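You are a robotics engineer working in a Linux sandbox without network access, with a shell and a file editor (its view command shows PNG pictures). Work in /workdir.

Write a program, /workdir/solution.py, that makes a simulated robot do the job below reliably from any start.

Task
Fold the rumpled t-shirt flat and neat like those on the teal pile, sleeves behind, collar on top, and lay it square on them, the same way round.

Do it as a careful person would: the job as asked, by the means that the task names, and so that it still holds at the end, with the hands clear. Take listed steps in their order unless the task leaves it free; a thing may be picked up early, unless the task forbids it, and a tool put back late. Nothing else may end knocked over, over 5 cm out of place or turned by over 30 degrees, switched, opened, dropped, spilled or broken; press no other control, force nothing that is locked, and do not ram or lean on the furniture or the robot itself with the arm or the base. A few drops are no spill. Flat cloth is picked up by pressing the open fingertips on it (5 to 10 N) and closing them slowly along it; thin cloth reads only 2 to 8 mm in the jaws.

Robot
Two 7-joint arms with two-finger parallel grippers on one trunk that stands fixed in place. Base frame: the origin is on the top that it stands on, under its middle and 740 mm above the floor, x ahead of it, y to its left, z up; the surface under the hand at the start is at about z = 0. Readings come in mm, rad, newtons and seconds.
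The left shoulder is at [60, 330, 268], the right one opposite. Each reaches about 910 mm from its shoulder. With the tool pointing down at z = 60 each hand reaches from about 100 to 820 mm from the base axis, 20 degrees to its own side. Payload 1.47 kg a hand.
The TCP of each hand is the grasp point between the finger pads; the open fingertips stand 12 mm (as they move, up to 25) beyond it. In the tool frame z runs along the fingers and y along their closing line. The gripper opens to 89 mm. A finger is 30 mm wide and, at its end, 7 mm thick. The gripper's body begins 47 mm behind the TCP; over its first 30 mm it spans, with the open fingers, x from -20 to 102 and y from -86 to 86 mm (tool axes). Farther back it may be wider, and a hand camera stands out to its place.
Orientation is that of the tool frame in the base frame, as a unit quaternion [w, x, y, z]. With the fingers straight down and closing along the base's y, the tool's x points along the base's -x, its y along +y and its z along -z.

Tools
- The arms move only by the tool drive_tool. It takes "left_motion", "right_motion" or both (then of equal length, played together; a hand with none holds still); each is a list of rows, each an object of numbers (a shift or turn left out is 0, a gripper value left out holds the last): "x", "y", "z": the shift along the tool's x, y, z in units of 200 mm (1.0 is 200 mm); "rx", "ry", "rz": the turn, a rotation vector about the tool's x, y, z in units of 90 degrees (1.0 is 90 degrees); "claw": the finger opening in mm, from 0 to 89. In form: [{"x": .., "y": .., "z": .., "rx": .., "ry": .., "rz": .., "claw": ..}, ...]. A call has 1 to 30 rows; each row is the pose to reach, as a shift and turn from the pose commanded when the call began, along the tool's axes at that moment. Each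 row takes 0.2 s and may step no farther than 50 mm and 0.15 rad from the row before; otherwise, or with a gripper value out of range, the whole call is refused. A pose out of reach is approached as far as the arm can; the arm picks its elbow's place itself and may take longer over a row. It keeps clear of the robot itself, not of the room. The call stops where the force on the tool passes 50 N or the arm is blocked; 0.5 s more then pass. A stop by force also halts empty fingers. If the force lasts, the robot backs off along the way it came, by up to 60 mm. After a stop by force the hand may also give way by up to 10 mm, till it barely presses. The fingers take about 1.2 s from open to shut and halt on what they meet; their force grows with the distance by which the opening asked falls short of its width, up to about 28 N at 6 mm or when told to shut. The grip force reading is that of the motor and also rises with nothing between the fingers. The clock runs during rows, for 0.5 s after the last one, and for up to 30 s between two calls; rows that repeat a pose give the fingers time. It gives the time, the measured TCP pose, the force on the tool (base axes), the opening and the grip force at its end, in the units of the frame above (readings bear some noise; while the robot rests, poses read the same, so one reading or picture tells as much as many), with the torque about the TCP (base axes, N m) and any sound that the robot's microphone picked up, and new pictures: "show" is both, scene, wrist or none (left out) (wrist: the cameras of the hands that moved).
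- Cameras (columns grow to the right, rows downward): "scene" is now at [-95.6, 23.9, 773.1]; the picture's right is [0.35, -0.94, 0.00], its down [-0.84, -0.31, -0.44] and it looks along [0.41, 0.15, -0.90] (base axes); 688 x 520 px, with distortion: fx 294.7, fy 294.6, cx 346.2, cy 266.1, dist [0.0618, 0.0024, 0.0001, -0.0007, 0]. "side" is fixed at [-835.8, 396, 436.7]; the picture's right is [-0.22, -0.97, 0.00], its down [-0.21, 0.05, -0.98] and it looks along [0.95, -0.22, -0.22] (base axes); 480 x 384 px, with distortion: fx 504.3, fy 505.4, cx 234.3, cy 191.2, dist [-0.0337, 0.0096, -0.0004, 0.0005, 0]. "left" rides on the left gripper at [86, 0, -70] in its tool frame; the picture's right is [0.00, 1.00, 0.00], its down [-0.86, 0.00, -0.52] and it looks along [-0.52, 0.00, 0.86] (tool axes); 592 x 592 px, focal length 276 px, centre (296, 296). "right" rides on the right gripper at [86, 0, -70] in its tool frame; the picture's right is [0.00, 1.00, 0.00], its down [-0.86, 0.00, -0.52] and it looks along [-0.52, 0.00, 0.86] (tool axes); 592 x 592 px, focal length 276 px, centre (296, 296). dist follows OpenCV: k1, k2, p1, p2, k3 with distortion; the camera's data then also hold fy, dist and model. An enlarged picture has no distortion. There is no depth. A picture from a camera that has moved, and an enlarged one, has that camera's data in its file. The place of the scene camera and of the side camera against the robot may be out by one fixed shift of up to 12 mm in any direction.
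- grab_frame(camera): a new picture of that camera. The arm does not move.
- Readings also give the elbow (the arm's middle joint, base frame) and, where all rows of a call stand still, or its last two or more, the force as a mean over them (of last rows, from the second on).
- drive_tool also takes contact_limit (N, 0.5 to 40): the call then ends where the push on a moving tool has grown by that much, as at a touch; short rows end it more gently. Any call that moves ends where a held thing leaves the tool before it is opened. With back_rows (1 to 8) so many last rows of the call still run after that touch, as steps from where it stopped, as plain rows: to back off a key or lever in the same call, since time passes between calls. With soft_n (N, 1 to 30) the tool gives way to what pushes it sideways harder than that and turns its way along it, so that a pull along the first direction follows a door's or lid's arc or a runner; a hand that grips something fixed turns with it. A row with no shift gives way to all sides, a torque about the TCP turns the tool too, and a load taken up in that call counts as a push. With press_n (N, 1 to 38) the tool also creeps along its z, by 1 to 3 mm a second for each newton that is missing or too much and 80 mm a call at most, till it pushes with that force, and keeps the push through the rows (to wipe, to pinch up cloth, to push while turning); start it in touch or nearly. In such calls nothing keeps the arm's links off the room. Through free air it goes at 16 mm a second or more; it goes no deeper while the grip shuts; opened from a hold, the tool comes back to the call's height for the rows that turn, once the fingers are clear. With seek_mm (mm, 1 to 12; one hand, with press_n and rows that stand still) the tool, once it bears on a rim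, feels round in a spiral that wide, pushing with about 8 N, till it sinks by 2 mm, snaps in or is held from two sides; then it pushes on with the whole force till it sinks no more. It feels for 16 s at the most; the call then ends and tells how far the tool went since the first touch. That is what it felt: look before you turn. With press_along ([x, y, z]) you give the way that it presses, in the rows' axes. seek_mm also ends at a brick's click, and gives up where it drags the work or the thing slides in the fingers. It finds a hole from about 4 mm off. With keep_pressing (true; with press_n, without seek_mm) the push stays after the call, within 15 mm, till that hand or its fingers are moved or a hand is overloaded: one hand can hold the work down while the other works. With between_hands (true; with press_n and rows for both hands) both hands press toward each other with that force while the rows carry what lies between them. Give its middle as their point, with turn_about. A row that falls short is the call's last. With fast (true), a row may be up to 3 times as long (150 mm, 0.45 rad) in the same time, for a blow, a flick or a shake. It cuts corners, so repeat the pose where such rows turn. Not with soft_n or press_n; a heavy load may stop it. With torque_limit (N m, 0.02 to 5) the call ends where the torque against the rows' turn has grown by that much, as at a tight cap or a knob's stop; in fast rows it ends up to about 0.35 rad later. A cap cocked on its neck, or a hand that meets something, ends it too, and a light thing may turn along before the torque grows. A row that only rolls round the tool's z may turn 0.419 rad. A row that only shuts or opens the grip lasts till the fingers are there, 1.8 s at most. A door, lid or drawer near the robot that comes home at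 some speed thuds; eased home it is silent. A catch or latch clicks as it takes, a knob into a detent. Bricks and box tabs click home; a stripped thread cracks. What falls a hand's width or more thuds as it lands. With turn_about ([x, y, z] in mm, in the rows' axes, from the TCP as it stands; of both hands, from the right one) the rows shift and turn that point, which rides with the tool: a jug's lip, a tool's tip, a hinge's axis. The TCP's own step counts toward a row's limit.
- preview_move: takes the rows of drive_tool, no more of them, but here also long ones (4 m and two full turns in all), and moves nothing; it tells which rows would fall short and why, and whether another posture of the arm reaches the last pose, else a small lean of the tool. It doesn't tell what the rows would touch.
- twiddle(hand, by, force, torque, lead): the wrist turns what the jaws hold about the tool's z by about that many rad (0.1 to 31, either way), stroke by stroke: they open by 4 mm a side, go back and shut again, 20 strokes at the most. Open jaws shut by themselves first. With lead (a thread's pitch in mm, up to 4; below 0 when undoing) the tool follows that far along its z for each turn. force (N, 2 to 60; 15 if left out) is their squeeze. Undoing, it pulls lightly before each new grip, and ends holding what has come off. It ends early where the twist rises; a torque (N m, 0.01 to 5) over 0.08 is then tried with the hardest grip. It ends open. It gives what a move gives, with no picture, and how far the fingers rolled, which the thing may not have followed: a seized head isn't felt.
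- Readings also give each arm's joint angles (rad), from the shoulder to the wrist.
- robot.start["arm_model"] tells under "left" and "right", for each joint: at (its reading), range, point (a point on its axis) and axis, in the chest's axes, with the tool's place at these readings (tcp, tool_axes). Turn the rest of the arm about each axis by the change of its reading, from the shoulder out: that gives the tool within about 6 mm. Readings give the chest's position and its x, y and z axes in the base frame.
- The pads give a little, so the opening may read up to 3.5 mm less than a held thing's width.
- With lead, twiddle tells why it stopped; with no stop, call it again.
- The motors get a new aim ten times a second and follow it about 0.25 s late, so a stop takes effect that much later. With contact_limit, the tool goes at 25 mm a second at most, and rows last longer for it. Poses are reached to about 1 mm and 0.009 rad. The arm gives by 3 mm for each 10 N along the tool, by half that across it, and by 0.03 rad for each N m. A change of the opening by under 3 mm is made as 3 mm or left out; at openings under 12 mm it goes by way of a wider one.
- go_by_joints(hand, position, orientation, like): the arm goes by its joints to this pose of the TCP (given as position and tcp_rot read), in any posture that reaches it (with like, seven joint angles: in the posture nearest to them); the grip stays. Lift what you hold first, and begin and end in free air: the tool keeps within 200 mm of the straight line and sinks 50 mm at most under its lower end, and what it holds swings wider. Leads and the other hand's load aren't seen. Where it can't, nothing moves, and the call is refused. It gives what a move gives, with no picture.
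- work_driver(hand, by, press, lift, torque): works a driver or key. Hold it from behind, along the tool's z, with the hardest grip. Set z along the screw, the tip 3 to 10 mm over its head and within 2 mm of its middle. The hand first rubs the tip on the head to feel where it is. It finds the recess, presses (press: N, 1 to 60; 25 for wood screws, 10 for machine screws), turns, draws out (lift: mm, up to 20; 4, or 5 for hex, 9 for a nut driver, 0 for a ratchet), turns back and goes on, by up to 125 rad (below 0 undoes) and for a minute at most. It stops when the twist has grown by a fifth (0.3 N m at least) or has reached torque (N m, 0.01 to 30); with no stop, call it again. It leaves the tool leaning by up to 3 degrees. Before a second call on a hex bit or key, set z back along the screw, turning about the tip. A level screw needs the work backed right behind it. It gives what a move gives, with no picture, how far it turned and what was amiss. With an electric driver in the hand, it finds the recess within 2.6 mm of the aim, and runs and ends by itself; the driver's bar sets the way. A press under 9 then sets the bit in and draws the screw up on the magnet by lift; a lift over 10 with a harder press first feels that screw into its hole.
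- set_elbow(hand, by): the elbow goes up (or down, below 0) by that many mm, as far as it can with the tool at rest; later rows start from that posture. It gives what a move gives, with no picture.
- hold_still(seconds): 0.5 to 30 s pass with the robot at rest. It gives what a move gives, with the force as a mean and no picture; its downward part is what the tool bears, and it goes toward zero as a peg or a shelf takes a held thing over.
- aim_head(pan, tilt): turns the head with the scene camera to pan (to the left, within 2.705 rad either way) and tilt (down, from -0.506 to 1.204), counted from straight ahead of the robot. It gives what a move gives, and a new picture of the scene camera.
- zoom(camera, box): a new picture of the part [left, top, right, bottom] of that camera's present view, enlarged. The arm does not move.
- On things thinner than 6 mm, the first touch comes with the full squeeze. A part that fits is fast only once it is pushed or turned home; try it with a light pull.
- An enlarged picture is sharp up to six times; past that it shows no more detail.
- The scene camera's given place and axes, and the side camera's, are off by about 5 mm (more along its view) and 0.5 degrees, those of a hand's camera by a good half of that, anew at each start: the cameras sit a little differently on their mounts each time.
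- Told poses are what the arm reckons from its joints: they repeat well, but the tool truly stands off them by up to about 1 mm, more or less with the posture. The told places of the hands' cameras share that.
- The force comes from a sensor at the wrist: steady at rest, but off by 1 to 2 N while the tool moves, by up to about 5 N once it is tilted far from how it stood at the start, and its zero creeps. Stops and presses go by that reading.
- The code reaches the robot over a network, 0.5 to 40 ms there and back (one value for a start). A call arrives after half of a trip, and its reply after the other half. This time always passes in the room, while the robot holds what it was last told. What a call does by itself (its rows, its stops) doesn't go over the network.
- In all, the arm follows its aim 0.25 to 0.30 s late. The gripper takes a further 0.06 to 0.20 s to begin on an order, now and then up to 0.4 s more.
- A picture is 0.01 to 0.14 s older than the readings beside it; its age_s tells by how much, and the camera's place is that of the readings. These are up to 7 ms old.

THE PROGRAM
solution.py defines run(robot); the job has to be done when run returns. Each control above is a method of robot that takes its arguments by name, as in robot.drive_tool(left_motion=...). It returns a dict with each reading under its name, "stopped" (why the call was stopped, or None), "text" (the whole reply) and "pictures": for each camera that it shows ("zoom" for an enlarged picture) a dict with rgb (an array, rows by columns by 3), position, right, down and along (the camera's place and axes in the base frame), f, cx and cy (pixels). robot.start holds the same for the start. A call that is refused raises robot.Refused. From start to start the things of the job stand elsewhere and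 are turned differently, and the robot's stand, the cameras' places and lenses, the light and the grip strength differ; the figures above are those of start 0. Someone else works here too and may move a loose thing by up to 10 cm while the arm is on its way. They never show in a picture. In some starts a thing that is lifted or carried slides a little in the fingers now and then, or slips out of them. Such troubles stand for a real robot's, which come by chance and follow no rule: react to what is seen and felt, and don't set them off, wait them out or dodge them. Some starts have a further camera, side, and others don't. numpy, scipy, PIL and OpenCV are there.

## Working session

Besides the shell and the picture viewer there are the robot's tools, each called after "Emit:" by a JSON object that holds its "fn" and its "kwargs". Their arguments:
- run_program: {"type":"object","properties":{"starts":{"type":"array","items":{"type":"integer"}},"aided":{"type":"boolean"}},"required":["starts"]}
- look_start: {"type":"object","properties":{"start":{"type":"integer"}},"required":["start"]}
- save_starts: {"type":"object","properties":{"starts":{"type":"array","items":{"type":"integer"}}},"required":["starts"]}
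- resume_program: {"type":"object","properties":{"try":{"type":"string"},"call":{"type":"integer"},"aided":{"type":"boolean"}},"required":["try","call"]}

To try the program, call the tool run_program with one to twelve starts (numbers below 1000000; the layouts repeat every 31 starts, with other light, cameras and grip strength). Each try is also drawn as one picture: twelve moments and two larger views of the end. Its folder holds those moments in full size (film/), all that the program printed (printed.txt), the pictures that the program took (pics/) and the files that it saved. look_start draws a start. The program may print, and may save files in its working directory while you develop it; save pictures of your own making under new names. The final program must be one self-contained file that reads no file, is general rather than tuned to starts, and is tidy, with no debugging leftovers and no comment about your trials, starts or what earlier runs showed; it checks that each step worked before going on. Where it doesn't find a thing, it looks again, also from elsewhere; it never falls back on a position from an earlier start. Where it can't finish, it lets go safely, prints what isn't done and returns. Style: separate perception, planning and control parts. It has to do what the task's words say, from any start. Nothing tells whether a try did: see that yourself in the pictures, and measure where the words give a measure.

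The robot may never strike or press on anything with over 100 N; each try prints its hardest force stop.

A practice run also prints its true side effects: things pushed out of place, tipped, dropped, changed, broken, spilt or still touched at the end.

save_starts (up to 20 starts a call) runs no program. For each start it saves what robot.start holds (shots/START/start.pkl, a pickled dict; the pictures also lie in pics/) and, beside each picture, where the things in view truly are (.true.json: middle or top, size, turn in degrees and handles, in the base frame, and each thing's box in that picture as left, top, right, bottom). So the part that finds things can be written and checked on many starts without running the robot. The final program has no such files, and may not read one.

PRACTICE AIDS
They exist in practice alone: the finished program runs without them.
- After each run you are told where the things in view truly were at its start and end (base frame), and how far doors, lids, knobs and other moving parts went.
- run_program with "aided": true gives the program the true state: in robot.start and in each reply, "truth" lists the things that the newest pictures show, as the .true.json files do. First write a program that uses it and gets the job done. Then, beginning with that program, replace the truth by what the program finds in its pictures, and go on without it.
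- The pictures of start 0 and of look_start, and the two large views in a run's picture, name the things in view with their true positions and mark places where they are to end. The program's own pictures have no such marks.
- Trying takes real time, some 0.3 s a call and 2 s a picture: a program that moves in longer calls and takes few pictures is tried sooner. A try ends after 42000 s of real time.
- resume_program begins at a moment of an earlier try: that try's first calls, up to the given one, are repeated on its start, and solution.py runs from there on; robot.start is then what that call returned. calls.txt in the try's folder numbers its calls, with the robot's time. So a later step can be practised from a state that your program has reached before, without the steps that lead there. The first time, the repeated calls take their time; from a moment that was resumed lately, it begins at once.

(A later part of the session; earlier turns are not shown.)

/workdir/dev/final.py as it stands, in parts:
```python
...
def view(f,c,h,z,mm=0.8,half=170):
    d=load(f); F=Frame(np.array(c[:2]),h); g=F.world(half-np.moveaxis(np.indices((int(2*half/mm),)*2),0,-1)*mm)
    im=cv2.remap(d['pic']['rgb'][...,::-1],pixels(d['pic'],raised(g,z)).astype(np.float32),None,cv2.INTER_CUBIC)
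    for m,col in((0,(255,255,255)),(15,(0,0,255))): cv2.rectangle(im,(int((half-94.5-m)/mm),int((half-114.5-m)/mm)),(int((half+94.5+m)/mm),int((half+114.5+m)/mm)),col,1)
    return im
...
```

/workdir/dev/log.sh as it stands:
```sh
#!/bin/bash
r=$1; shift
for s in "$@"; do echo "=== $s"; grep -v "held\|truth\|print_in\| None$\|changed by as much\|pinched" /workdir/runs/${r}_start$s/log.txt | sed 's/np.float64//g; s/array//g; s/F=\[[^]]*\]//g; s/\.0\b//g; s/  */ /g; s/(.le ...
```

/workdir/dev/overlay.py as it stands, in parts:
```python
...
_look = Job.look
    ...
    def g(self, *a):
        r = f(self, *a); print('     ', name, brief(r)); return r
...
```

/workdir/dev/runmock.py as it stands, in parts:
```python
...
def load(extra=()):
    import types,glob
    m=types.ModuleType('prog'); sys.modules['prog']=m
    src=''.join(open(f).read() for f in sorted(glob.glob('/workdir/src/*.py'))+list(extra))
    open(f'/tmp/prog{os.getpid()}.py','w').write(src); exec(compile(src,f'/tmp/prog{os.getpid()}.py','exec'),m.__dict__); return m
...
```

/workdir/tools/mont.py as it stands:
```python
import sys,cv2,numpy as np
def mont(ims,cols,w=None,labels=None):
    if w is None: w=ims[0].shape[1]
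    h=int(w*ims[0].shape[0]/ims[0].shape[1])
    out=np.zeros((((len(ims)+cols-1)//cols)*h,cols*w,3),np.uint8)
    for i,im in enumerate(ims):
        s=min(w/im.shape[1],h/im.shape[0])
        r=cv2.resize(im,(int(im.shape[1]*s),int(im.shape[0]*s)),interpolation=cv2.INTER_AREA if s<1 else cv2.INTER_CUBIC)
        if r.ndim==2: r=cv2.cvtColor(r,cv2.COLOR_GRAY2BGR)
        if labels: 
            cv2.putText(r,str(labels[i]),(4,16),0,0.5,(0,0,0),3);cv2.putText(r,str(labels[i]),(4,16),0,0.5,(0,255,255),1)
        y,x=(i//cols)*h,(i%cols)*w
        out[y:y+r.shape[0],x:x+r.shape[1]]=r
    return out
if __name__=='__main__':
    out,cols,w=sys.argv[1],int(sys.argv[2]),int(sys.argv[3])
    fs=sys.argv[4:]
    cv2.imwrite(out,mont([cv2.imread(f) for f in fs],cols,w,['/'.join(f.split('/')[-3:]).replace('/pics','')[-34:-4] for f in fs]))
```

```bash
cd /workdir; dev/log.sh 013 34 32 60 62 50 56 | cut -c1-170
```

```text
=== 34
[0s#0] A step went wrong: the arms have no clear way
[0s#0] A step went wrong: the arms have no clear way
[0s#0] A step went wrong: the arms have no clear way
[0s#0] A step went wrong: the arms have no clear way
[0s#0] A step went wrong: the arms have no clear way
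[0s#0] A step went wrong: the arms have no clear way
[0s#0] A step went wrong: the arms have no clear way
[0s#0] Not done: the shirt is not folded neatly on the pile.
=== 32
[21s#8] pile (([ 291.9, -234.2]), (2.7), [('left', 1), ('right', 1)]) [([290, -231, 31], 2), ([289, -239, 10], -1)]
[41s#17] pic6 area 340 seen 0.96 len 250
[41s#17] ERRAND draw out 0 ('left',) pinch [185. 93. 0.] 93 0 landing [311. -84. 550.] [311. 411. 25.] 90 
[81s#39] pic7 area 488 seen 1.00 len 414
[81s#39] ERRAND spread 0  pinch [326. 226. 0.] 94 378 landing [539. 167. 320.] [254. 167. 25.] 90 
[114s#50] fitted [539. 167. 320.] [254. 167. 25.] 90 477
[132s#62] pic8 area 794 seen 1.00 len 516
[132s#62] hem [[416, 58], [237, -62]]
[132s#62] ERRAND lay -1  pinch [327. -2. 0.] 34 216 landing [575. 88. 432.] [178. 88. 25.] 90 
[160s#74] hanging (np.int64(422), np.False_)
[160s#74] fitted [575. 88. 442.] [178. 88. 25.] 90 271
[180s#86] pic10 area 1248 seen 0.92 len 505
[180s#86] body ([281, 105], 0)
[180s#86] end_places [[497, 230], [501, -20]]
[180s#86] ERRAND lay 1  pinch [499. 105. 0.] 91 250 landing [547. 168. 417.] [178. 69. 25.] 105 
[208s#96] hanging (np.int64(374), np.True_)
[208s#96] fitted [525. 162. 394.] [178. 69. 25.] 105 285
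[224s#105] pic12 area 1151 seen 1.00 len 467
[224s#105] body ([355, 132], 200)
[224s#105] fold_line ([293, 106], 200)
[224s#105] ERRAND halve 1  pinch [293. 106. 0.] 110 245 landing [274. -9. 265.] [380. 175. 12.] 150 
[276s#118] fitted [274. -9. 265.] [380. 175. 12.] 150 264
[302s#139] pic15 area 783 seen 0.98 len 416
[302s#139] PACK ([333, 87], 238) length 238 print 88 covers True ('neck', [107, 12], 'own', [[61, 146], [37, -153], [5, -183], [-22, 189]])
[312s#145] pile (([ 291.5, -234.1]), (2.7), [('left', 1), ('right', 1)]) [([290, -231, 31], 2), ([289, -239, 10], -1)]
[312s#145] ERRAND stack 0  pinch [425. 62. 0.] 58 134 landing [ 261. -153. 422.] [ 261. -151. 56.] 183 
[375s#189] STACKED ['it sticks out over the pile'] 
[375s#189] seen extent [-127. -116.] [116. 101.] prints [([-26., 1.])]
[375s#189] local corners [[94, -97], [86, 93], [-120, 92], [-121, -102]] neck [108. 22.] own [[67, 34], [28, -24], [16, 12], [-26, -20]]
[375s#192] The shirt has to be folded again: it sticks out over the pile
[388s#199] pic36 area 46 seen 0.76 len 283
[388s#199] hem [[182, -338], [336, -340]]
[388s#199] an option has no plan
[388s#199] an option has no plan
[388s#199] an option has no plan
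[388s#199] an option has no plan
[388s#199] an option has no plan
[388s#199] an option has no plan
[388s#199] an option has no plan
[388s#199] A step went wrong: no way was found to take hold of the shirt
[422s#218] ! left hand out of reach, approached as far as the arm can: row 8 (row 8: the arm would meet the other arm; short by 4 mm and 0.035 rad)
[422s#219] pic43 area 47 seen 0.81 len 305
[422s#219] hem [[197, -351], [362, -343]]
[422s#219] an option has no plan
[422s#219] an option has no plan
[422s#219] an option has no plan
[422s#219] an option has no plan
[422s#219] an option has no plan
[422s#219] an option has no plan
[422s#219] an option has no plan
[422s#219] A step went wrong: no way was found to take hold of the shirt
[427s#223] pic45 area 49 seen 0.73 len 298
[427s#223] an option has no plan
[427s#223] an option has no plan
[427s#223] an option has no plan
[427s#223] an option has no plan
[427s#223] an option has no plan
[427s#223] an option has no plan
[427s#223] A step went wrong: no way was found to take hold of the shirt
[432s#227] pic47 area 55 seen 0.71 len 304
[432s#227] an option has no plan
[432s#227] an option has no plan
[432s#227] an option has no plan
[432s#227] an option has no plan
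[432s#227] ERRAND draw out 0 ('left',) pinch [ 153. -150. 0.] 176 0 landing [311. -84. 550.] [311. 411. 25.] 180 
[441s#231] A step went wrong: a hand has no cloth
[450s#238] ! left hand out of reach, approached as far as the arm can: row 8 (row 8: the arm would meet the other arm; short by 6 mm and 0.052 rad)
[450s#239] pic49 area 48 seen 0.72 len 292
[450s#239] an option has no plan
[450s#239] an option has no plan
[450s#239] an option has no plan
[450s#239] an option has no plan
[450s#239] an option has no plan
[450s#239] an option has no plan
[450s#239] A step went wrong: no way was found to take hold of the shirt
[455s#243] pic51 area 48 seen 0.77 len 271
[455s#243] an option has no plan
[455s#243] an option has no plan
[455s#243] an option has no plan
[455s#243] an option has no plan
[455s#243] an option has no plan
[455s#243] an option has no plan
[455s#243] A step went wrong: no way was found to take hold of the shirt
[455s#243] Not done: the shirt is not folded neatly on the pile.
=== 60
[25s#12] pile (([237.4, 134.1]), (-165.9), [('left', 1), ('right', 1)]) [([240, 135, 31], 193), ([238, 137, 10], 191)]
[41s#20] pic5 area 357 seen 1.00 len 273
[41s#20] ERRAND draw out 0 ('right',) pinch [ 241. -324. 0.] -41 0 landing [311. -15. 550.] [ 311. -510. 25.] -45 
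[72s#33] pic6 area 466 seen 1.00 len 428
[72s#33] ERRAND spread 0  pinch [ 311. -329. 0.] 92 392 landing [ 539. -265. 320.] [ 254. -265. 25.] 90 
[99s#43] fitted [ 539. -265. 320.] [ 254. -265. 25.] 90 474
[118s#53] pic7 area 782 seen 1.00 len 492
[118s#53] hem [[439, -162], [247, -38]]
[118s#53] ERRAND lay -1  pinch [ 343. -100. 0.] 147 229 landing [ 535. -206. 432.] [ 178. -206. 25.] 90 
[145s#64] hanging (np.int64(422), np.True_)
[145s#64] fitted [ 585. -206. 442.] [ 178. -206. 25.] 90 266
[163s#73] pic9 area 1174 seen 0.79 len 494
[163s#73] body ([261, -213], 0)
[163s#73] fold_line ([342, -208], 0)
[163s#73] ERRAND halve -1  pinch [ 342. -208. 0.] 90 245 landing [ 386. -225. 265.] [280. -41. 12.] 30 
[190s#82] fitted [ 386. -264. 265.] [280. -80. 12.] 30 270
[236s#105] pic12 area 713 seen 1.00 len 412
[236s#105] PACK ([328, -155], -60) length 213 print 70 covers True ('neck', [78, -1], 'own', [[57, 123], [78, -149], [44, -167], [-42, 160]])
[247s#111] pile (([236.2, 135.1]), (-166.2), [('left', 1), ('right', 1)]) [([240, 135, 31], 193), ([238, 137, 10], 191)]
[247s#111] ERRAND stack 0  pinch [394. -86. 0.] 120 134 landing [282. 62. 422.] [282. 60. 56.] 14 
[311s#171] STACKED [] 
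[311s#171] seen extent [-113. -107.] [115. 101.] prints [([-41., 11.])]
[311s#171] local corners [[116, -96], [78, 90], [-105, 90], [-112, -60]] neck [82. 14.] own [[58, 55], [100, -30], [27, 3], [-13, -33]]
[311s#174] The shirt lies folded on the pile.
=== 62
[36s#17] pile (([243.1, -53.3]), (6), [('left', 1), ('right', 1), ('right', -1)]) [([239, -53, 31], 6), ([241, -58, 10], 3)]
[54s#26] pic6 area 357 seen 0.99 len 266
[54s#26] ERRAND draw out 0 ('left',) pinch [184. 275. 0.] 110 0 landing [ 482. -260. 550.] [482. 235. 25.] 90 
[91s#43] pic7 area 449 seen 1.00 len 388
[91s#43] ERRAND spread 0  pinch [486. 63. 0.] 94 352 landing [539. 343. 320.] [254. 343. 25.] 90 
[122s#54] fitted [539. 343. 320.] [254. 343. 25.] 90 408
[144s#67] pic8 area 671 seen 0.98 len 444
[144s#67] ERRAND draw out 0 ('left',) pinch [241. 132. 0.] -107 0 landing [482. 280. 550.] [ 482. -215. 25.] -90 
[174s#79] pic9 area 481 seen 1.00 len 410
[174s#79] ERRAND spread 0  pinch [487. -31. 0.] 82 374 landing [539. 343. 320.] [254. 343. 25.] 90 
[194s#88] fitted [539. 343. 320.] [254. 343. 25.] 90 406
[223s#108] pic10 area 479 seen 1.00 len 423
[223s#108] ERRAND draw out 0 ('left',) pinch [230. 167. 0.] -109 0 landing [482. 280. 550.] [ 482. -215. 25.] -90 
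[257s#121] pic11 area 455 seen 1.00 len 422
[257s#121] ERRAND spread 0  pinch [450. -25. 0.] 98 387 landing [539. 343. 320.] [254. 343. 25.] 90 
[280s#130] fitted [539. 343. 320.] [254. 343. 25.] 90 418
[305s#148] pic12 area 510 seen 1.00 len 437
[305s#148] hem [[388, 505], [236, 548]]
[305s#148] an option has no plan
[305s#148] ERRAND draw out 0 ('left',) pinch [224. 150. 0.] -118 0 landing [482. 280. 550.] [ 482. -215. 25.] -90 
[333s#160] pic13 area 425 seen 1.00 len 433
[333s#160] ERRAND spread 0  pinch [479. -22. 0.] 92 399 landing [539. 343. 320.] [254. 343. 25.] 90 
[355s#169] fitted [539. 343. 320.] [254. 343. 25.] 90 432
[374s#180] pic14 area 535 seen 1.00 len 453
[374s#180] hem [[388, 505], [238, 557]]
[374s#180] an option has no plan
[374s#180] ERRAND draw out 0 ('left',) pinch [230. 146. 0.] -97 0 landing [482. 280. 550.] [ 482. -215. 25.] -90 
[404s#194] pic15 area 443 seen 1.00 len 431
[404s#194] ERRAND spread 0  pinch [465. -18. 0.] 94 395 landing [539. 343. 320.] [254. 343. 25.] 90 
[426s#203] fitted [539. 343. 320.] [254. 343. 25.] 90 428
[449s#219] pic16 area 458 seen 1.00 len 442
[449s#219] ERRAND draw out 0 ('left',) pinch [229. 160. 0.] -108 0 landing [482. 280. 550.] [ 482. -215. 25.] -90 
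[483s#232] pic17 area 432 seen 1.00 len 434
[483s#232] ERRAND spread 0  pinch [456. -23. 0.] 97 399 landing [539. 343. 320.] [254. 343. 25.] 90 
[504s#241] fitted [539. 343. 320.] [254. 343. 25.] 90 427
[517s#252] Not done: the shirt is not folded neatly on the pile.
=== 50
[21s#8] pile (([ 279.2, -253. ]), (7.2), [('left', 1), ('right', 1)]) [([275, -250, 31], 6), ([277, -254, 10], 4)]
[36s#14] pic5 area 350 seen 1.00 len 268
[36s#14] ERRAND draw out 0 ('left',) pinch [206. 126. 0.] 96 0 landing [ 311. -103. 550.] [311. 392. 25.] 90 
[69s#31] pic6 area 478 seen 1.00 len 403
[69s#31] ERRAND spread 0  pinch [306. 219. 0.] 89 367 landing [539. 147. 320.] [254. 147. 25.] 90 
[98s#40] fitted [539. 147. 320.] [254. 147. 25.] 90 423
[112s#49] pic7 area 764 seen 1.00 len 467
[112s#49] ERRAND draw out 0 ('left',) pinch [219. -77. 0.] -121 0 landing [311. 437. 550.] [311. -58. 25.] -90 
[150s#67] pic8 area 523 seen 1.00 len 427
[150s#67] an option has no plan
[150s#67] ERRAND draw out 0 ('left',) pinch [301. -45. 0.] -98 0 landing [311. 437. 550.] [311. -58. 25.] -90 
[192s#86] pic9 area 496 seen 1.00 len 428
[192s#86] ERRAND spread 0  pinch [293. 141. 0.] 94 392 landing [539. 147. 320.] [254. 147. 25.] 90 
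[213s#95] fitted [539. 147. 320.] [254. 147. 25.] 90 443
[227s#104] pic10 area 947 seen 1.00 len 458
[227s#104] ERRAND draw out 0 ('left',) pinch [225. -62. 0.] -122 0 landing [311. 437. 550.] [311. -58. 25.] -90 
[267s#124] pic11 area 437 seen 1.00 len 427
[267s#124] ERRAND spread 0  pinch [317. 143. 0.] 85 392 landing [539. 147. 320.] [254. 147. 25.] 90 
[288s#133] fitted [539. 147. 320.] [254. 147. 25.] 90 432
[303s#142] pic12 area 592 seen 1.00 len 451
[303s#142] ERRAND draw out 0 ('left',) pinch [233. -54. 0.] -94 0 landing [311. 437. 550.] [311. -58. 25.] -90 
[348s#160] pic13 area 529 seen 1.00 len 437
[348s#160] an option has no plan
[348s#160] ERRAND draw out 0 ('left',) pinch [306. -51. 0.] -90 0 landing [311. 437. 550.] [311. -58. 25.] -90 
[393s#178] pic14 area 576 seen 1.00 len 441
[393s#178] ERRAND spread 0  pinch [299. 146. 0.] 91 406 landing [539. 147. 320.] [254. 147. 25.] 90 
[419s#187] fitted [539. 147. 320.] [254. 147. 25.] 90 438
[435s#196] pic15 area 643 seen 1.00 len 455
[435s#196] hem [[223, 352], [364, 283]]
[435s#196] ERRAND lay -1  pinch [293. 317. 0.] 154 157 landing [542. 152. 432.] [159. 49. 25.] 105 
[442s#200] A step went wrong: the shirt has been moved
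[448s#203] pic16 area 646 seen 1.00 len 456
[448s#203] ERRAND draw out 0 ('left',) pinch [214. 352. 0.] 176 0 landing [ 311. -103. 550.] [311. 392. 25.] 135 
[480s#219] Not done: the shirt is not folded neatly on the pile.
=== 56
[20s#10] pile (([270.9, 213. ]), (-149.4), [('left', 1), ('right', 1)]) [([272, 210, 31], 210), ([269, 221, 10], 208)]
[35s#17] pic5 area 337 seen 1.00 len 263
[35s#17] ERRAND draw out 0 ('right',) pinch [ 375. -235. 0.] -58 0 landing [422. 107. 550.] [ 253. -359. 25.] -110 
[66s#30] pic6 area 491 seen 1.00 len 425
[66s#30] an option has no plan
[66s#30] ERRAND draw out 0 ('right',) pinch [ 252. -370. 0.] -117 0 landing [422. 107. 550.] [ 253. -359. 25.] -110 
[109s#53] pic7 area 575 seen 1.00 len 412
[109s#53] ERRAND spread 0  pinch [ 325. -189. 0.] 71 377 landing [ 520. -226. 320.] [ 235. -226. 25.] 90 
[134s#66] fitted [ 520. -226. 320.] [ 235. -226. 25.] 90 424
[155s#76] pic8 area 626 seen 1.00 len 450
[155s#76] hem [[366, -87], [223, -35]]
[155s#76] ERRAND lay -1  pinch [295. -61. 0.] 160 153 landing [ 535. -147. 432.] [ 178. -147. 25.] 90 
[188s#88] hanging (np.int64(426), np.True_)
[188s#88] fitted [ 589. -147. 446.] [ 178. -147. 25.] 90 179
[206s#97] pic10 area 954 seen 0.78 len 440
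[206s#97] ERRAND draw out 0 ('right',) pinch [142. -61. 0.] 141 0 landing [ 238. -401. 550.] [407. 64. 25.] 70 
[249s#118] pic11 area 524 seen 1.00 len 441
[249s#118] ERRAND spread 0  pinch [ 339. -124. 0.] 72 405 landing [ 520. -226. 320.] [ 235. -226. 25.] 90 
[274s#126] fitted [ 520. -226. 320.] [ 235. -226. 25.] 90 452
[297s#139] pic12 area 748 seen 1.00 len 459
[297s#139] ERRAND draw out 0 ('right',) pinch [231. -18. 0.] 112 0 landing [ 238. -401. 550.] [407. 64. 25.] 70 
[346s#161] pic13 area 540 seen 0.99 len 437
[346s#161] ERRAND spread 0  pinch [ 331. -116. 0.] 69 402 landing [ 520. -226. 320.] [ 235. -226. 25.] 90 
[368s#170] fitted [ 520. -226. 320.] [ 235. -226. 25.] 90 453
[392s#183] pic14 area 591 seen 1.00 len 456
[392s#183] ERRAND draw out 0 ('right',) pinch [230. -27. 0.] 91 0 landing [ 238. -401. 550.] [407. 64. 25.] 70 
[435s#204] pic15 area 440 seen 1.00 len 431
[435s#204] ERRAND spread 0  pinch [ 354. -120. 0.] 75 396 landing [ 520. -226. 320.] [ 235. -226. 25.] 90 
[456s#213] fitted [ 520. -226. 320.] [ 235. -226. 25.] 90 454
[480s#227] pic16 area 576 seen 0.99 len 469
[480s#227] ERRAND draw out 0 ('right',) pinch [233. -23. 0.] 100 0 landing [ 238. -401. 550.] [407. 64. 25.] 70 
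[523s#247] pic17 area 564 seen 1.00 len 456
[523s#247] ERRAND spread 0  pinch [ 335. -132. 0.] 67 420 landing [ 520. -226. 320.] [ 235. -226. 25.] 90 
[550s#260] fitted [ 520. -226. 320.] [ 235. -226. 25.] 90 458
[561s#267] Not done: the shirt is not folded neatly on the pile.
```

```bash
cd /workdir; dev/log.sh 013 157 40 137 46 135 92 | cut -c1-150
```

```text
=== 157
[27s#9] pile (([313.5, 344.5]), (-179.1), [('right', 1)]) [([318, 348, 31], 180), ([319, 357, 10], 178)]
[36s#14] pic5 area 355 seen 1.00 len 271
[36s#14] ERRAND draw out 0 ('right',) pinch [ 281. -111. 0.] -88 0 landing [330. 201. 550.] [ 330. -294. 25.] -90 
[70s#30] pic6 area 542 seen 1.00 len 413
[70s#30] ERRAND spread 0  pinch [ 313. -103. 0.] 96 378 landing [539. -49. 320.] [254. -49. 25.] 90 
[100s#41] fitted [539. -49. 320.] [254. -49. 25.] 90 439
[115s#50] pic7 area 791 seen 1.00 len 466
[115s#50] hem [[448, 20], [370, -194]]
[115s#50] ERRAND lay -1  pinch [409. -87. 0.] 70 227 landing [535. 10. 432.] [178. 10. 25.] 90 
[146s#61] hanging (np.int64(394), np.False_)
[146s#61] fitted [535. 10. 414.] [178. 10. 25.] 90 281
[164s#72] pic9 area 1303 seen 0.92 len 470
[164s#72] shoulders [[440, -154], [197, -202]]
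[164s#72] hem [[397, 186], [159, 158]]
[164s#72] ERRAND lay 1  pinch [ 318. -178. 0.] 11 248 landing [540. 10. 417.] [178. 10. 25.] 90 
[206s#95] hanging (np.int64(402), np.False_)
[206s#95] fitted [540. 10. 422.] [178. 10. 25.] 90 264
[225s#106] pic11 area 1072 seen 0.82 len 452
[225s#106] hem [[472, 147], [489, -98]]
[225s#106] ERRAND lay -1  pinch [481. 24. 0.] 94 245 landing [535. 10. 432.] [178. 10. 25.] 90 
[250s#117] hanging (np.int64(426), np.True_)
[250s#117] fitted [589. 10. 446.] [178. 10. 25.] 90 284
[270s#128] pic13 area 1074 seen 0.80 len 457
[270s#128] body ([278, 6], 4)
[270s#128] fold_line ([364, 13], 4)
[270s#128] ERRAND halve -1  pinch [364. 13. 0.] 94 245 landing [409. -89. 265.] [259. 61. 12.] 45 
[318s#138] fitted [409. -89. 265.] [259. 61. 12.] 45 271
[333s#149] pic16 area 707 seen 1.00 len 371
[333s#149] PACK ([323, 3], -45) length 221 print 71 covers True ('neck', [79, -22], 'own', [[99, 152], [77, -135], [17, -165], [13, 133]])
[342s#154] pile (([313.7, 344.6]), (-179.1), [('right', 1)]) [([318, 348, 31], 180), ([319, 357, 10], 178)]
[342s#154] ERRAND stack 0  pinch [370. 87. 0.] 135 134 landing [342. 263. 422.] [342. 261. 56.] 1 
[419s#200] STACKED ['it sticks out over the pile', 'its front is not on top in the middle'] 
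[419s#200] seen extent [-115. -90.] [114. 112.] prints [([-42., 27.])]
[419s#200] local corners [[92, -78], [106, 86], [-101, 98], [-98, -75]] neck [74. -5.] own [[65, 61], [80, -6], [-49, -67], [9, -3]]
[419s#203] The shirt has to be folded again: it sticks out over the pile and its front is not on top in the middle
[478s#237] ERRAND draw out 0 ('right',) pinch [259. 294. 57.] -179 0 landing [ 330. -339. 550.] [330. 156. 25.] -270 
[512s#251] pic52 area 330 seen 1.00 len 319
[512s#251] hem [[258, 33], [390, -79]]
[512s#251] ERRAND lay -1  pinch [324. -23. 0.] 140 173 landing [535. 10. 432.] [178. 10. 25.] 90 
[540s#263] hanging (300, np.False_)
[540s#263] fitted [463. 10. 320.] [178. 10. 25.] 90 229
[561s#275] pic54 area 598 seen 1.00 len 385
[561s#275] body ([248, 37], 20)
[561s#275] end_places [[318, 196], [327, -67]]
[561s#275] ERRAND lay 1  pinch [323. 65. 0.] 92 263 landing [540. 10. 417.] [178. 10. 25.] 90 
[586s#285] hanging (np.int64(386), np.False_)
[586s#285] fitted [540. 10. 406.] [178. 10. 25.] 90 285
[609s#301] pic56 area 611 seen 1.00 len 389
[609s#301] shoulders [[258, 142], [458, -5]]
[609s#301] hem [[402, -77], [186, -131]]
[609s#301] ERRAND lay 1  pinch [358. 69. 0.] 144 248 landing [540. 10. 417.] [178. 10. 25.] 90 
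[632s#312] hanging (np.int64(346), np.False_)
[632s#312] fitted [509. 10. 366.] [178. 10. 25.] 90 278
[657s#330] pic58 area 661 seen 1.00 len 394
[657s#330] ERRAND draw out 0 ('right',) pinch [ 172. -151. 0.] -132 0 landing [330. 201. 550.] [ 330. -294. 25.] -90 
[688s#345] Not done: the shirt is not folded neatly on the pile.
=== 40
[25s#12] pile (([206.8, 84.9]), (174.9), [('left', 1), ('right', 1)]) [([202, 82, 31], 174), ([204, 96, 10], 171)]
[41s#19] pic5 area 352 seen 1.00 len 270
[41s#19] ERRAND draw out 0 ('right',) pinch [ 353. -406. 0.] -65 0 landing [425. 280. 550.] [ 425. -215. 25.] -90 
[77s#32] pic6 area 519 seen 0.97 len 440
[77s#32] shoulders [[389, -77], [374, 173]]
[77s#32] ERRAND lay 1  pinch [381. 48. 0.] 94 251 landing [ 520. -245. 417.] [ 178. -245. 25.] 90 
[102s#43] hanging (300, np.False_)
[102s#43] fitted [ 463. -245. 320.] [ 178. -245. 25.] 90 279
[125s#53] pic8 area 907 seen 0.93 len 443
[125s#53] hem [[396, -190], [152, -109]]
[125s#53] ERRAND lay -1  pinch [ 274. -149. 0.] 162 256 landing [ 535. -245. 432.] [ 178. -245. 25.] 90 
[153s#64] hanging (np.int64(398), np.True_)
[153s#64] fitted [ 561. -245. 418.] [ 178. -245. 25.] 90 285
[174s#74] pic10 area 1156 seen 0.82 len 467
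[174s#74] body ([279, -257], -3)
[174s#74] fold_line ([364, -260], -3)
[174s#74] ERRAND halve -1  pinch [ 364. -260. 0.] 87 245 landing [ 386. -283. 265.] [ 280. -100. 12.] 30 
[204s#84] fitted [ 386. -283. 265.] [ 280. -100. 12.] 30 270
[229s#105] pic13 area 809 seen 0.84 len 412
[229s#105] PACK ([331, -178], -60) length 230 print 73 covers True ('neck', [78, -0], 'own', [[104, 142], [89, -142], [-29, -188], [-4, 181]])
[231s#107] pile (([206.4, 84.5]), (174.6), [('left', 1), ('right', 1)]) [([202, 82, 31], 174), ([204, 96, 10], 171)]
[231s#107] ERRAND stack 0  pinch [ 397. -108. 0.] 120 134 landing [226. 0. 422.] [225. -2. 56.] -5 
[302s#169] STACKED ['it sticks out over the pile', 'its front is not on top in the middle'] 
[302s#169] seen extent [-126. -115.] [118. 107.] prints [([-54., 0.])]
[302s#169] local corners [[114, 98], [-116, 85], [-105, -105], [96, -78]] neck [75. 4.] own [[115, 59], [69, -33], [-23, 14], [10, -6]]
[302s#172] The shirt has to be folded again: it sticks out over the pile and its front is not on top in the middle
[353s#202] ERRAND draw out 0 ('right',) pinch [147. 40. 57.] 175 0 landing [ 425. -260. 550.] [425. 235. 25.] 90 
[386s#217] pic41 area 311 seen 0.68 len 295
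[386s#217] hem [[380, 95], [415, 272]]
[386s#217] ERRAND lay -1  pinch [397. 183. 0.] 79 180 landing [ 535. -245. 432.] [ 178. -245. 25.] 90 
[411s#228] hanging (300, np.False_)
[411s#228] fitted [ 463. -245. 320.] [ 178. -245. 25.] 90 200
[436s#242] pic43 area 582 seen 1.00 len 351
[436s#242] hem [[157, -348], [152, -145]]
[436s#242] an option has no plan
[436s#242] ERRAND draw out 0 ('right',) pinch [ 149. -139. 0.] 121 0 landing [ 425. -260. 550.] [425. 235. 25.] 90 
[469s#256] pic44 area 357 seen 0.73 len 356
[469s#256] ERRAND spread 0  pinch [456. 71. 0.] 101 321 landing [ 520. -324. 320.] [ 235. -324. 25.] 90 
[494s#265] fitted [ 520. -324. 320.] [ 235. -324. 25.] 90 374
[515s#277] pic45 area 495 seen 1.00 len 395
[515s#277] ERRAND draw out 0 ('right',) pinch [ 226. -511. 0.] -104 0 landing [425. 280. 550.] [ 425. -215. 25.] -90 
[565s#301] pic47 area 531 seen 0.74 len 419
[565s#301] ERRAND spread 0  pinch [445. -33. 0.] 86 385 landing [ 520. -324. 320.] [ 235. -324. 25.] 90 
[590s#310] fitted [ 520. -324. 320.] [ 235. -324. 25.] 90 437
[609s#322] pic48 area 663 seen 1.00 len 448
[609s#322] ERRAND draw out 0 ('right',) pinch [ 236. -100. 0.] 89 0 landing [ 425. -260. 550.] [425. 235. 25.] 90 
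[641s#332] Not done: the shirt is not folded neatly on the pile.
=== 137
[28s#10] pile (([262.4, 406.6]), (-161.7), [('right', 1)]) [([264, 410, 31], 198), ([262, 414, 10], 195)]
[44s#17] pic6 area 359 seen 0.73 len 271
[44s#17] ERRAND draw out 0 ('right',) pinch [335. -7. 0.] -50 0 landing [330. 260. 550.] [ 330. -235. 25.] -90 
[82s#36] pic8 area 506 seen 0.87 len 437
[82s#36] ERRAND spread 0  pinch [317. -33. 0.] 96 401 landing [520. -10. 320.] [235. -10. 25.] 90 
[113s#45] fitted [520. -10. 320.] [235. -10. 25.] 90 484
[129s#54] pic9 area 807 seen 0.96 len 502
[129s#54] hem [[427, 83], [216, 224]]
[129s#54] ERRAND lay -1  pinch [321. 154. 0.] 146 254 landing [535. 10. 432.] [178. 10. 25.] 90 
[160s#74] hanging (np.int64(406), np.True_)
[160s#74] fitted [569. 10. 426.] [178. 10. 25.] 90 284
[183s#87] pic12 area 1200 seen 0.71 len 483
[183s#87] body ([291, -1], 3)
[183s#87] fold_line ([360, -3], 3)
[183s#87] ERRAND halve -1  pinch [360. -3. 0.] 93 245 landing [409. 89. 265.] [259. -61. 12.] 135 
[233s#98] fitted [409. 89. 265.] [259. -61. 12.] 135 269
[250s#111] pic16 area 782 seen 0.90 len 425
[250s#111] PACK ([326, -1], 45) length 223 print 78 covers True ('neck', [85, -2], 'own', [[90, 161], [87, -114], [-32, -181], [-8, 209]])
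[256s#115] pile (([261.9, 407.8]), (-161.7), [('right', 1)]) [([264, 410, 31], 198), ([262, 414, 10], 195)]
[256s#115] ERRAND halve 1  pinch [257. -69. 0.] -45 245 landing [218. 10. 265.] [430. 10. 12.] 90 
[320s#137] fitted [218. 10. 265.] [430. 10. 12.] 90 253
[336s#149] pic20 area 827 seen 0.92 len 431
[336s#149] PACK ([344, 3], 181) length 230 print 69 covers True ('neck', [76, -5], 'own', [[100, 154], [93, -125], [-36, -189], [-17, 200]])
[341s#152] pile (([262.1, 407.3]), (-162), [('right', 1)]) [([264, 410, 31], 198), ([262, 414, 10], 195)]
[341s#152] ERRAND stack 0  pinch [372. -88. 0.] 1 134 landing [313. 338. 422.] [314. 336. 56.] 18 
[398s#193] STACKED ['it sticks out over the pile', 'its front is not on top in the middle'] 
[398s#193] seen extent [-116. -112.] [113. 109.] prints [([-48., 11.])]
[398s#193] local corners [[99, -95], [102, 100], [-104, 98], [-107, -108]] neck [76. 8.] own [[102, 63], [93, -56], [-25, 0], [-10, -4]]
[398s#196] The shirt has to be folded again: it sticks out over the pile and its front is not on top in the middle
[452s#226] ERRAND draw out 0 ('right',) pinch [225. 343. 57.] -162 0 landing [ 330. -280. 550.] [330. 215. 25.] -270 
[496s#249] pic50 area 316 seen 0.92 len 296
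[496s#249] ERRAND draw out 0 ('right',) pinch [314. 249. 0.] 89 0 landing [ 330. -280. 550.] [330. 215. 25.] 90 
[528s#263] pic51 area 323 seen 1.00 len 291
[528s#263] ERRAND draw out 0 ('right',) pinch [328. 226. 0.] 90 0 landing [ 330. -280. 550.] [330. 215. 25.] 90 
[558s#277] pic52 area 333 seen 1.00 len 293
[558s#277] ERRAND draw out 0 ('right',) pinch [330. 217. 0.] 77 0 landing [ 330. -280. 550.] [330. 215. 25.] 90 
[590s#293] pic53 area 352 seen 0.99 len 296
[590s#293] ERRAND draw out 0 ('right',) pinch [319. 221. 0.] 85 0 landing [ 330. -280. 550.] [330. 215. 25.] 90 
[620s#307] pic54 area 418 seen 1.00 len 330
[620s#307] ERRAND spread 0  pinch [368. 82. 0.] 108 297 landing [520. -10. 320.] [235. -10. 25.] 90 
[647s#316] fitted [520. -10. 320.] [235. -10. 25.] 90 335
[655s#321] Not done: the shirt is not folded neatly on the pile.
=== 46
[25s#12] pile (([232.9, 46. ]), (-154.5), [('left', 1), ('left', -1), ('right', 1), ('right', -1)]) [([229, 46, 31], 204), ([227, 55, 10], 202)]
[50s#22] pic6 area 361 seen 1.00 len 272
[50s#22] ERRAND draw out 0 ('right',) pinch [ 278. -427. 0.] -75 0 landing [422. -50. 550.] [ 253. -516. 25.] -110 
[88s#41] pic7 area 500 seen 1.00 len 443
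[88s#41] ERRAND spread 0  pinch [ 313. -325. 0.] 72 407 landing [ 520. -363. 320.] [ 235. -363. 25.] 90 
[120s#51] fitted [ 520. -363. 320.] [ 235. -363. 25.] 90 483
[138s#61] pic8 area 900 seen 0.92 len 483
[138s#61] hem [[413, -242], [213, -156]]
[138s#61] ERRAND lay -1  pinch [ 313. -199. 0.] 157 218 landing [ 535. -324. 432.] [ 178. -324. 25.] 90 
[165s#72] hanging (np.int64(406), np.True_)
[165s#72] fitted [ 569. -324. 426.] [ 178. -324. 25.] 90 245
[194s#86] ! left hand out of reach, approached as far as the arm can: row 8 (row 8: the arm would meet the other arm; short by 12 mm and 0.017 rad)
[199s#89] pic11 area 1235 seen 0.78 len 490
[199s#89] body ([268, -318], -3)
[199s#89] fold_line ([343, -318], -3)
[199s#89] ERRAND halve -1  pinch [ 343. -318. 0.] 87 245 landing [ 442. -285. 265.] [ 230. -285. 12.] 90 
[222s#98] fitted [ 442. -285. 265.] [ 230. -285. 12.] 90 269
[242s#112] pic14 area 755 seen 0.93 len 423
[242s#112] PACK ([316, -286], -1) length 218 print 77 covers True ('neck', [88, 2], 'own', [[64, 143], [80, -141], [-5, -174], [-25, 180]])
[252s#118] pile (([232.9, 47.2]), (-154.8), [('left', 1), ('left', -1), ('right', 1), ('right', -1)]) [([229, 46, 31], 204), ([227, 55, 10], 202)]
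[252s#118] ERRAND stack 0  pinch [ 290. -193. 0.] 179 134 landing [292. -16. 422.] [293. -17. 56.] 25 
[314s#167] STACKED ['it sticks out over the pile', 'its front is not on top in the middle'] 
[314s#167] seen extent [-113. -116.] [114. 111.] prints [([-41., 22.])]
[314s#167] local corners [[114, -93], [117, 96], [-100, 101], [-98, -107]] neck [89. 18.] own [[86, 69], [85, -31], [19, -27], [-11, -12]]
[314s#170] The shirt has to be folded again: it sticks out over the pile and its front is not on top in the middle
[373s#204] ERRAND draw out 0 ('right',) pinch [204. -21. 57.] -155 0 landing [422. -50. 550.] [ 253. -516. 25.] -110 
[415s#227] pic47 area 386 seen 0.99 len 307
[415s#227] ERRAND spread 0  pinch [ 276. -417. 0.] 76 271 landing [ 520. -363. 320.] [ 235. -363. 25.] 90 
[447s#239] fitted [ 520. -363. 320.] [ 235. -363. 25.] 90 319
[477s#255] pic49 area 374 seen 0.97 len 345
[477s#255] ERRAND draw out 0 ('right',) pinch [ 226. -512. 0.] -109 0 landing [422. -50. 550.] [ 253. -516. 25.] -110 
[526s#282] pic50 area 389 seen 0.92 len 344
[526s#282] ERRAND spread 0  pinch [ 302. -378. 0.] 73 309 landing [ 520. -363. 320.] [ 235. -363. 25.] 90 
[554s#292] fitted [ 520. -363. 320.] [ 235. -363. 25.] 90 364
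[571s#302] pic51 area 672 seen 0.93 len 388
[571s#302] ERRAND draw out 0 ('right',) pinch [ 198. -496. 0.] -132 0 landing [422. -50. 550.] [ 253. -516. 25.] -110 
[617s#324] pic52 area 626 seen 1.00 len 443
[617s#324] ERRAND spread 0  pinch [ 300. -317. 0.] 76 407 landing [ 520. -363. 320.] [ 235. -363. 25.] 90 
[644s#334] fitted [ 520. -363. 320.] [ 235. -363. 25.] 90 473
[675s#351] pic54 area 816 seen 1.00 len 482
[675s#351] ERRAND draw out 0 ('right',) pinch [ 214. -591. 0.] -126 0 landing [422. -50. 550.] [ 253. -516. 25.] -110 
[714s#369] Not done: the shirt is not folded neatly on the pile.
=== 135
[26s#10] pile (([194.2, 499.2]), (175.2), []) [([195, 499, 31], 174), ([197, 512, 10], 172)]
[37s#17] SLIDE [194. 499.] [280. 390.]
[61s#25] slid l: [292. 539. 181.] z=[-0.03 -0.4 -0.91] o=69.9 r: [ 380. -399. 385.] z=[-0.01 0. -1. ] o=88.8 
[70s#28] pile (([285.8, 396.8]), (176.7), [('right', 1)]) [([286, 402, 31], 176), ([275, 427, 10], 170)]
[86s#34] pic8 area 355 seen 1.00 len 270
[86s#34] ERRAND draw out 0 ('right',) pinch [334. 9. 0.] -70 0 landing [311. 241. 550.] [ 311. -254. 25.] -90 
[115s#48] pic9 area 517 seen 0.97 len 425
[115s#48] ERRAND spread 0  pinch [302. -72. 0.] 93 390 landing [520. -10. 320.] [235. -10. 25.] 90 
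[144s#59] fitted [520. -10. 320.] [235. -10. 25.] 90 480
[160s#68] pic10 area 818 seen 1.00 len 498
[160s#68] hem [[425, 85], [212, 227]]
[160s#68] ERRAND lay -1  pinch [318. 156. 0.] 146 256 landing [535. 10. 432.] [178. 10. 25.] 90 
[193s#88] hanging (np.int64(390), np.True_)
[193s#88] fitted [553. 10. 410.] [178. 10. 25.] 90 280
[213s#99] pic12 area 1217 seen 0.71 len 492
[213s#99] body ([276, 1], -7)
[213s#99] fold_line ([364, -9], -7)
[213s#99] ERRAND halve -1  pinch [364. -9. 0.] 83 245 landing [409. 89. 265.] [259. -61. 12.] 135 
[266s#109] fitted [409. 89. 265.] [259. -61. 12.] 135 270
[282s#120] pic15 area 812 seen 0.94 len 450
[282s#120] PACK ([316, 2], 43) length 221 print 77 covers True ('neck', [91, 3], 'own', [[90, 143], [96, -140], [41, -222], [-22, 176]])
[286s#123] pile (([285.8, 399. ]), (176.1), [('right', 1)]) [([286, 402, 31], 176), ([275, 427, 10], 170)]
[286s#123] ERRAND halve 1  pinch [246. -64. 0.] -47 245 landing [218. 10. 265.] [430. 10. 12.] 90 
[349s#147] fitted [218. 10. 265.] [430. 10. 12.] 90 252
[364s#158] pic19 area 831 seen 1.00 len 442
[364s#158] PACK ([343, 3], 181) length 228 print 71 covers True ('neck', [78, -1], 'own', [[99, 147], [101, -155], [3, -229], [-18, 161]])
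[368s#161] pile (([285.8, 396.2]), (176.4), [('right', 1)]) [([286, 402, 31], 176), ([275, 427, 10], 170)]
[368s#161] ERRAND stack 0  pinch [372. -89. 0.] 1 134 landing [308. 313. 422.] [307. 311. 56.] -4 
[418s#200] STACKED ['it sticks out over the pile', 'its front is not on top in the middle'] 
[418s#200] seen extent [-133. -106.] [109. 109.] prints [([-48., 9.])]
[418s#200] local corners [[84, 90], [-120, 89], [-121, -61], [106, -84]] neck [77. 8.] own [[67, 91], [87, -12], [-9, 16], [-5, -14]]
[418s#203] The shirt has to be folded again: it sticks out over the pile and its front is not on top in the middle
[466s#229] ERRAND draw out 0 ('right',) pinch [228. 350. 57.] 176 0 landing [ 311. -299. 550.] [311. 196. 25.] 90 
[506s#247] pic47 area 328 seen 0.99 len 285
[506s#247] ERRAND draw out 0 ('right',) pinch [311. 212. 0.] 79 0 landing [ 311. -299. 550.] [311. 196. 25.] 90 
[544s#270] pic48 area 328 seen 1.00 len 269
[544s#270] hem [[230, 55], [301, 200]]
[544s#270] ERRAND lay -1  pinch [266. 128. 0.] 64 161 landing [535. 10. 432.] [178. 10. 25.] 90 
[569s#279] hanging (300, np.False_)
[569s#279] fitted [463. 10. 320.] [178. 10. 25.] 90 193
[589s#292] pic50 area 565 seen 0.96 len 363
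[589s#292] ERRAND draw out 0 ('right',) pinch [426. 103. 0.] 36 0 landing [ 311. -299. 550.] [311. 196. 25.] 90 
[630s#311] pic51 area 560 seen 0.93 len 498
[630s#311] ERRAND spread 0  pinch [298. -37. 0.] 86 463 landing [520. -10. 320.] [235. -10. 25.] 90 
[651s#320] fitted [520. -10. 320.] [235. -10. 25.] 90 503
[660s#325] Not done: the shirt is not folded neatly on the pile.
[671s#330] SLIDE [285. 407.] [194. 499.]
[695s#336] slid l: [362. 489. 180.] z=[-0.41 0.02 -0.91] o=69.9 r: [ 380. -400. 385.] z=[ 0. 0. -1.] o=39.6 
[704s#339] SLIDE [222. 487.] [194. 499.]
[717s#341] slid l: [360. 488. 180.] z=[-0.41 0.03 -0.91] o=69.9 r: [ 380. -400. 385.] z=[ 0. 0. -1.] o=39.6 
=== 92
[26s#10] pile (([265.3, 493.3]), (-148.2), []) [([265, 497, 31], 211), ([263, 508, 10], 209)]
[29s#12] pic4 area 356 seen 1.00 len 270
[29s#12] hem [[189, 260], [290, 110]]
[29s#12] ERRAND lay -1  pinch [240. 185. 0.] 124 180 landing [515. 10. 432.] [178. 10. 25.] 90 
[62s#29] hanging (np.int64(314), np.False_)
[62s#29] fitted [477. 10. 334.] [178. 10. 25.] 90 196
[88s#49] SLIDE [265. 493.] [329. 390.]
[134s#69] pile (([321.2, 399.7]), (-147.3), [('right', 1)]) [([327, 402, 31], 212), ([319, 420, 10], 211)]
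[134s#69] pic10 area 941 seen 0.90 len 426
[134s#69] hem [[441, 135], [154, 105]]
[134s#69] ERRAND lay -1  pinch [298. 120. 0.] 6 288 landing [515. 10. 432.] [178. 10. 25.] 90 
[167s#80] hanging (np.int64(426), np.False_)
[167s#80] fitted [515. 10. 446.] [178. 10. 25.] 90 319
[185s#91] ! left hand out of reach, approached as far as the arm can: row 4 (row 4: the arm would meet the other arm; short by 11 mm and 0.07 rad)
[191s#96] pic12 area 1035 seen 0.96 len 458
[191s#96] shoulders [[382, -105], [139, -161]]
[191s#96] hem [[178, 179], [372, 191]]
[191s#96] ERRAND lay 1  pinch [ 260. -133. 0.] 13 249 landing [520. 10. 417.] [178. 10. 25.] 90 
[224s#111] hanging (np.int64(386), np.True_)
[224s#111] fitted [549. 10. 406.] [178. 10. 25.] 90 285
[244s#122] pic14 area 1090 seen 0.83 len 448
[244s#122] body ([377, 15], 174)
[244s#122] fold_line ([320, 32], 174)
[244s#122] ERRAND halve 1  pinch [320. 32. 0.] 84 245 landing [218. 10. 265.] [430. 10. 12.] 90 
[272s#138] fitted [218. 10. 265.] [430. 10. 12.] 90 264
[289s#148] pic17 area 740 seen 1.00 len 417
[289s#148] PACK ([334, 11], 181) length 229 print 91 covers True ('neck', [105, -26], 'own', [[53, 171], [85, -122], [-55, -174], [28, 176]])
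[294s#151] pile (([320.8, 400.7]), (-146.7), [('right', 1)]) [([327, 402, 31], 212), ([319, 420, 10], 211)]
[294s#151] ERRAND stack 0  pinch [363. -81. 0.] 1 134 landing [388. 347. 422.] [390. 345. 56.] 33 
[355s#196] STACKED ['it sticks out over the pile'] 
[355s#196] seen extent [-114. -119.] [122. 111.] prints [([-17., 10.])]
[355s#196] local corners [[82, -108], [90, 113], [-110, 93], [-106, -106]] neck [109. -9.] own [[66, 35], [83, -69], [-23, -11], [32, 4]]
[355s#199] The shirt has to be folded again: it sticks out over the pile
[404s#228] ERRAND draw out 0 ('right',) pinch [302. 329. 57.] -147 0 landing [403. 244. 550.] [ 234. -221. 25.] -110 
[435s#243] pic49 area 319 seen 1.00 len 291
[435s#243] hem [[353, -149], [233, -261]]
[435s#243] ERRAND lay -1  pinch [ 293. -205. 0.] 43 165 landing [515. 10. 432.] [178. 10. 25.] 90 
[460s#253] hanging (np.int64(306), np.False_)
[460s#253] fitted [469. 10. 326.] [178. 10. 25.] 90 177
[484s#271] pic51 area 680 seen 1.00 len 380
[484s#271] shoulders [[401, -19], [166, -99]]
[484s#271] hem [[154, -84], [167, 101]]
[484s#271] ERRAND lay 1  pinch [283. -59. 0.] 19 248 landing [520. 10. 417.] [178. 10. 25.] 90 
[511s#282] hanging (np.int64(410), np.True_)
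[511s#282] fitted [573. 10. 430.] [178. 10. 25.] 90 286
[532s#295] pic53 area 1120 seen 0.84 len 465
[532s#295] body ([360, 1], 193)
[532s#295] end_places [[482, -111], [459, 162]]
[532s#295] ERRAND lay -1  pinch [470. 26. 0.] 95 275 landing [515. 10. 432.] [178. 10. 25.] 90 
[561s#306] hanging (np.int64(362), np.False_)
[561s#306] fitted [515. 10. 382.] [178. 10. 25.] 90 306
[582s#317] pic55 area 1069 seen 0.91 len 459
[582s#317] body ([247, -16], -8)
[582s#317] end_places [[472, 79], [419, -166]]
[582s#317] ERRAND lay 1  pinch [445. -43. 0.] 78 251 landing [520. 10. 417.] [178. 10. 25.] 90 
[607s#326] hanging (np.int64(374), np.True_)
[607s#326] fitted [537. 10. 394.] [178. 10. 25.] 90 286
[626s#337] pic57 area 1264 seen 0.80 len 491
[626s#337] body ([388, 3], 181)
[626s#337] fold_line ([318, -3], 181)
[626s#337] ERRAND halve 1  pinch [318. -3. 0.] 91 245 landing [218. 10. 265.] [430. 10. 12.] 90 
[649s#350] fitted [218. 10. 265.] [430. 10. 12.] 90 269
[657s#356] Not done: the shirt is not folded neatly on the pile.
[668s#361] SLIDE [321. 409.] [265. 493.]
```

```bash
cd /workdir; cat dev/final.py; ls runs/013_start60 | grep png | tr '\n' ' '; python dev/final.py 013 32 60 157 40 137 46 135 92
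```

```text
"""final.py run starts... : top-down of the stacked shirt with the true pile's outline"""
import sys; sys.path.insert(0,'/workdir/dev'); from looks import *
import ast
def view(f,c,h,z,mm=0.8,half=170):
    d=load(f); F=Frame(np.array(c[:2]),h); g=F.world(half-np.moveaxis(np.indices((int(2*half/mm),)*2),0,-1)*mm)
    im=cv2.remap(d['pic']['rgb'][...,::-1],pixels(d['pic'],raised(g,z)).astype(np.float32),None,cv2.INTER_CUBIC)
    for m,col in((0,(255,255,255)),(15,(0,0,255))): cv2.rectangle(im,(int((half-94.5-m)/mm),int((half-114.5-m)/mm)),(int((half+94.5+m)/mm),int((half+114.5+m)/mm)),col,1)
    return im
if __name__=='__main__':
  ims=[];lab=[]
  for s in sys.argv[2:]:
    F=f'/workdir/runs/{sys.argv[1]}_start{s}' if '_' not in s else f'/workdir/runs/{s}'; L=open(F+'/log.txt').read()
    if 'STACKED' not in L: continue
    f=sorted(glob.glob(F+'/*_look.png'))[-1]; d=load(f); ims.append(view(f,*d['pile'],52)); lab.append(s)
  cv2.imwrite('/workdir/view/a.png',mont(ims,min(4,len(ims)),425,lab))
001_look.png 002_look.png 003_look.png 004_look.png 005_look.png 006_look.png 007_look.png 008_hang.png 009_look.png 010_halve_scene.png 011_halve_scene.png 012_look.png 013_look.png 014_pinched_left.png 015_pinched_right.png 016_stack_scene.png 017_held.png 018_stack_scene.png 019_held.png 020_stack_scene.png 021_held.png 022_stack_scene.png 023_held.png 024_stack_scene.png 025_held.png 026_stack_scene.png 027_held.png 028_look.png 029_final_scene.png 030_final_left.png 031_final_right.png film.png 
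```

```bash
cd /workdir; python - <<'EOF'
s=open('dev/final.py').read()
s=s.replace("f=sorted(glob.glob(F+'/*_look.png'))[-1]; d=load(f); ims.append(view(f,*d['pile'],52)); lab.append(s)",
"""for g in sorted(glob.glob(F+'/*_final_scene.png')):
        f=F+'/%03d_look.png'%(int(g.split('/')[-1][:3])-1); d=load(f); im=view(f,*d['pile'],52); ims.append(np.clip(im.astype(float)*1.35,0,255).astype(np.uint8)); lab.append(s)""")
s=s.replace("min(4,len(ims)),425","min(4,len(ims)),470")
open('dev/final.py','w').write(s)
EOF
python dev/final.py 013 32 60 157 40 137 46 135 92; python tools/mont.py view/b.png 4 470 $(for s in 32 60 157 40 137 46 135 92; do ls runs/013_start$s/*final_scene.png | head -1; done)
```

```text
(no output)
```

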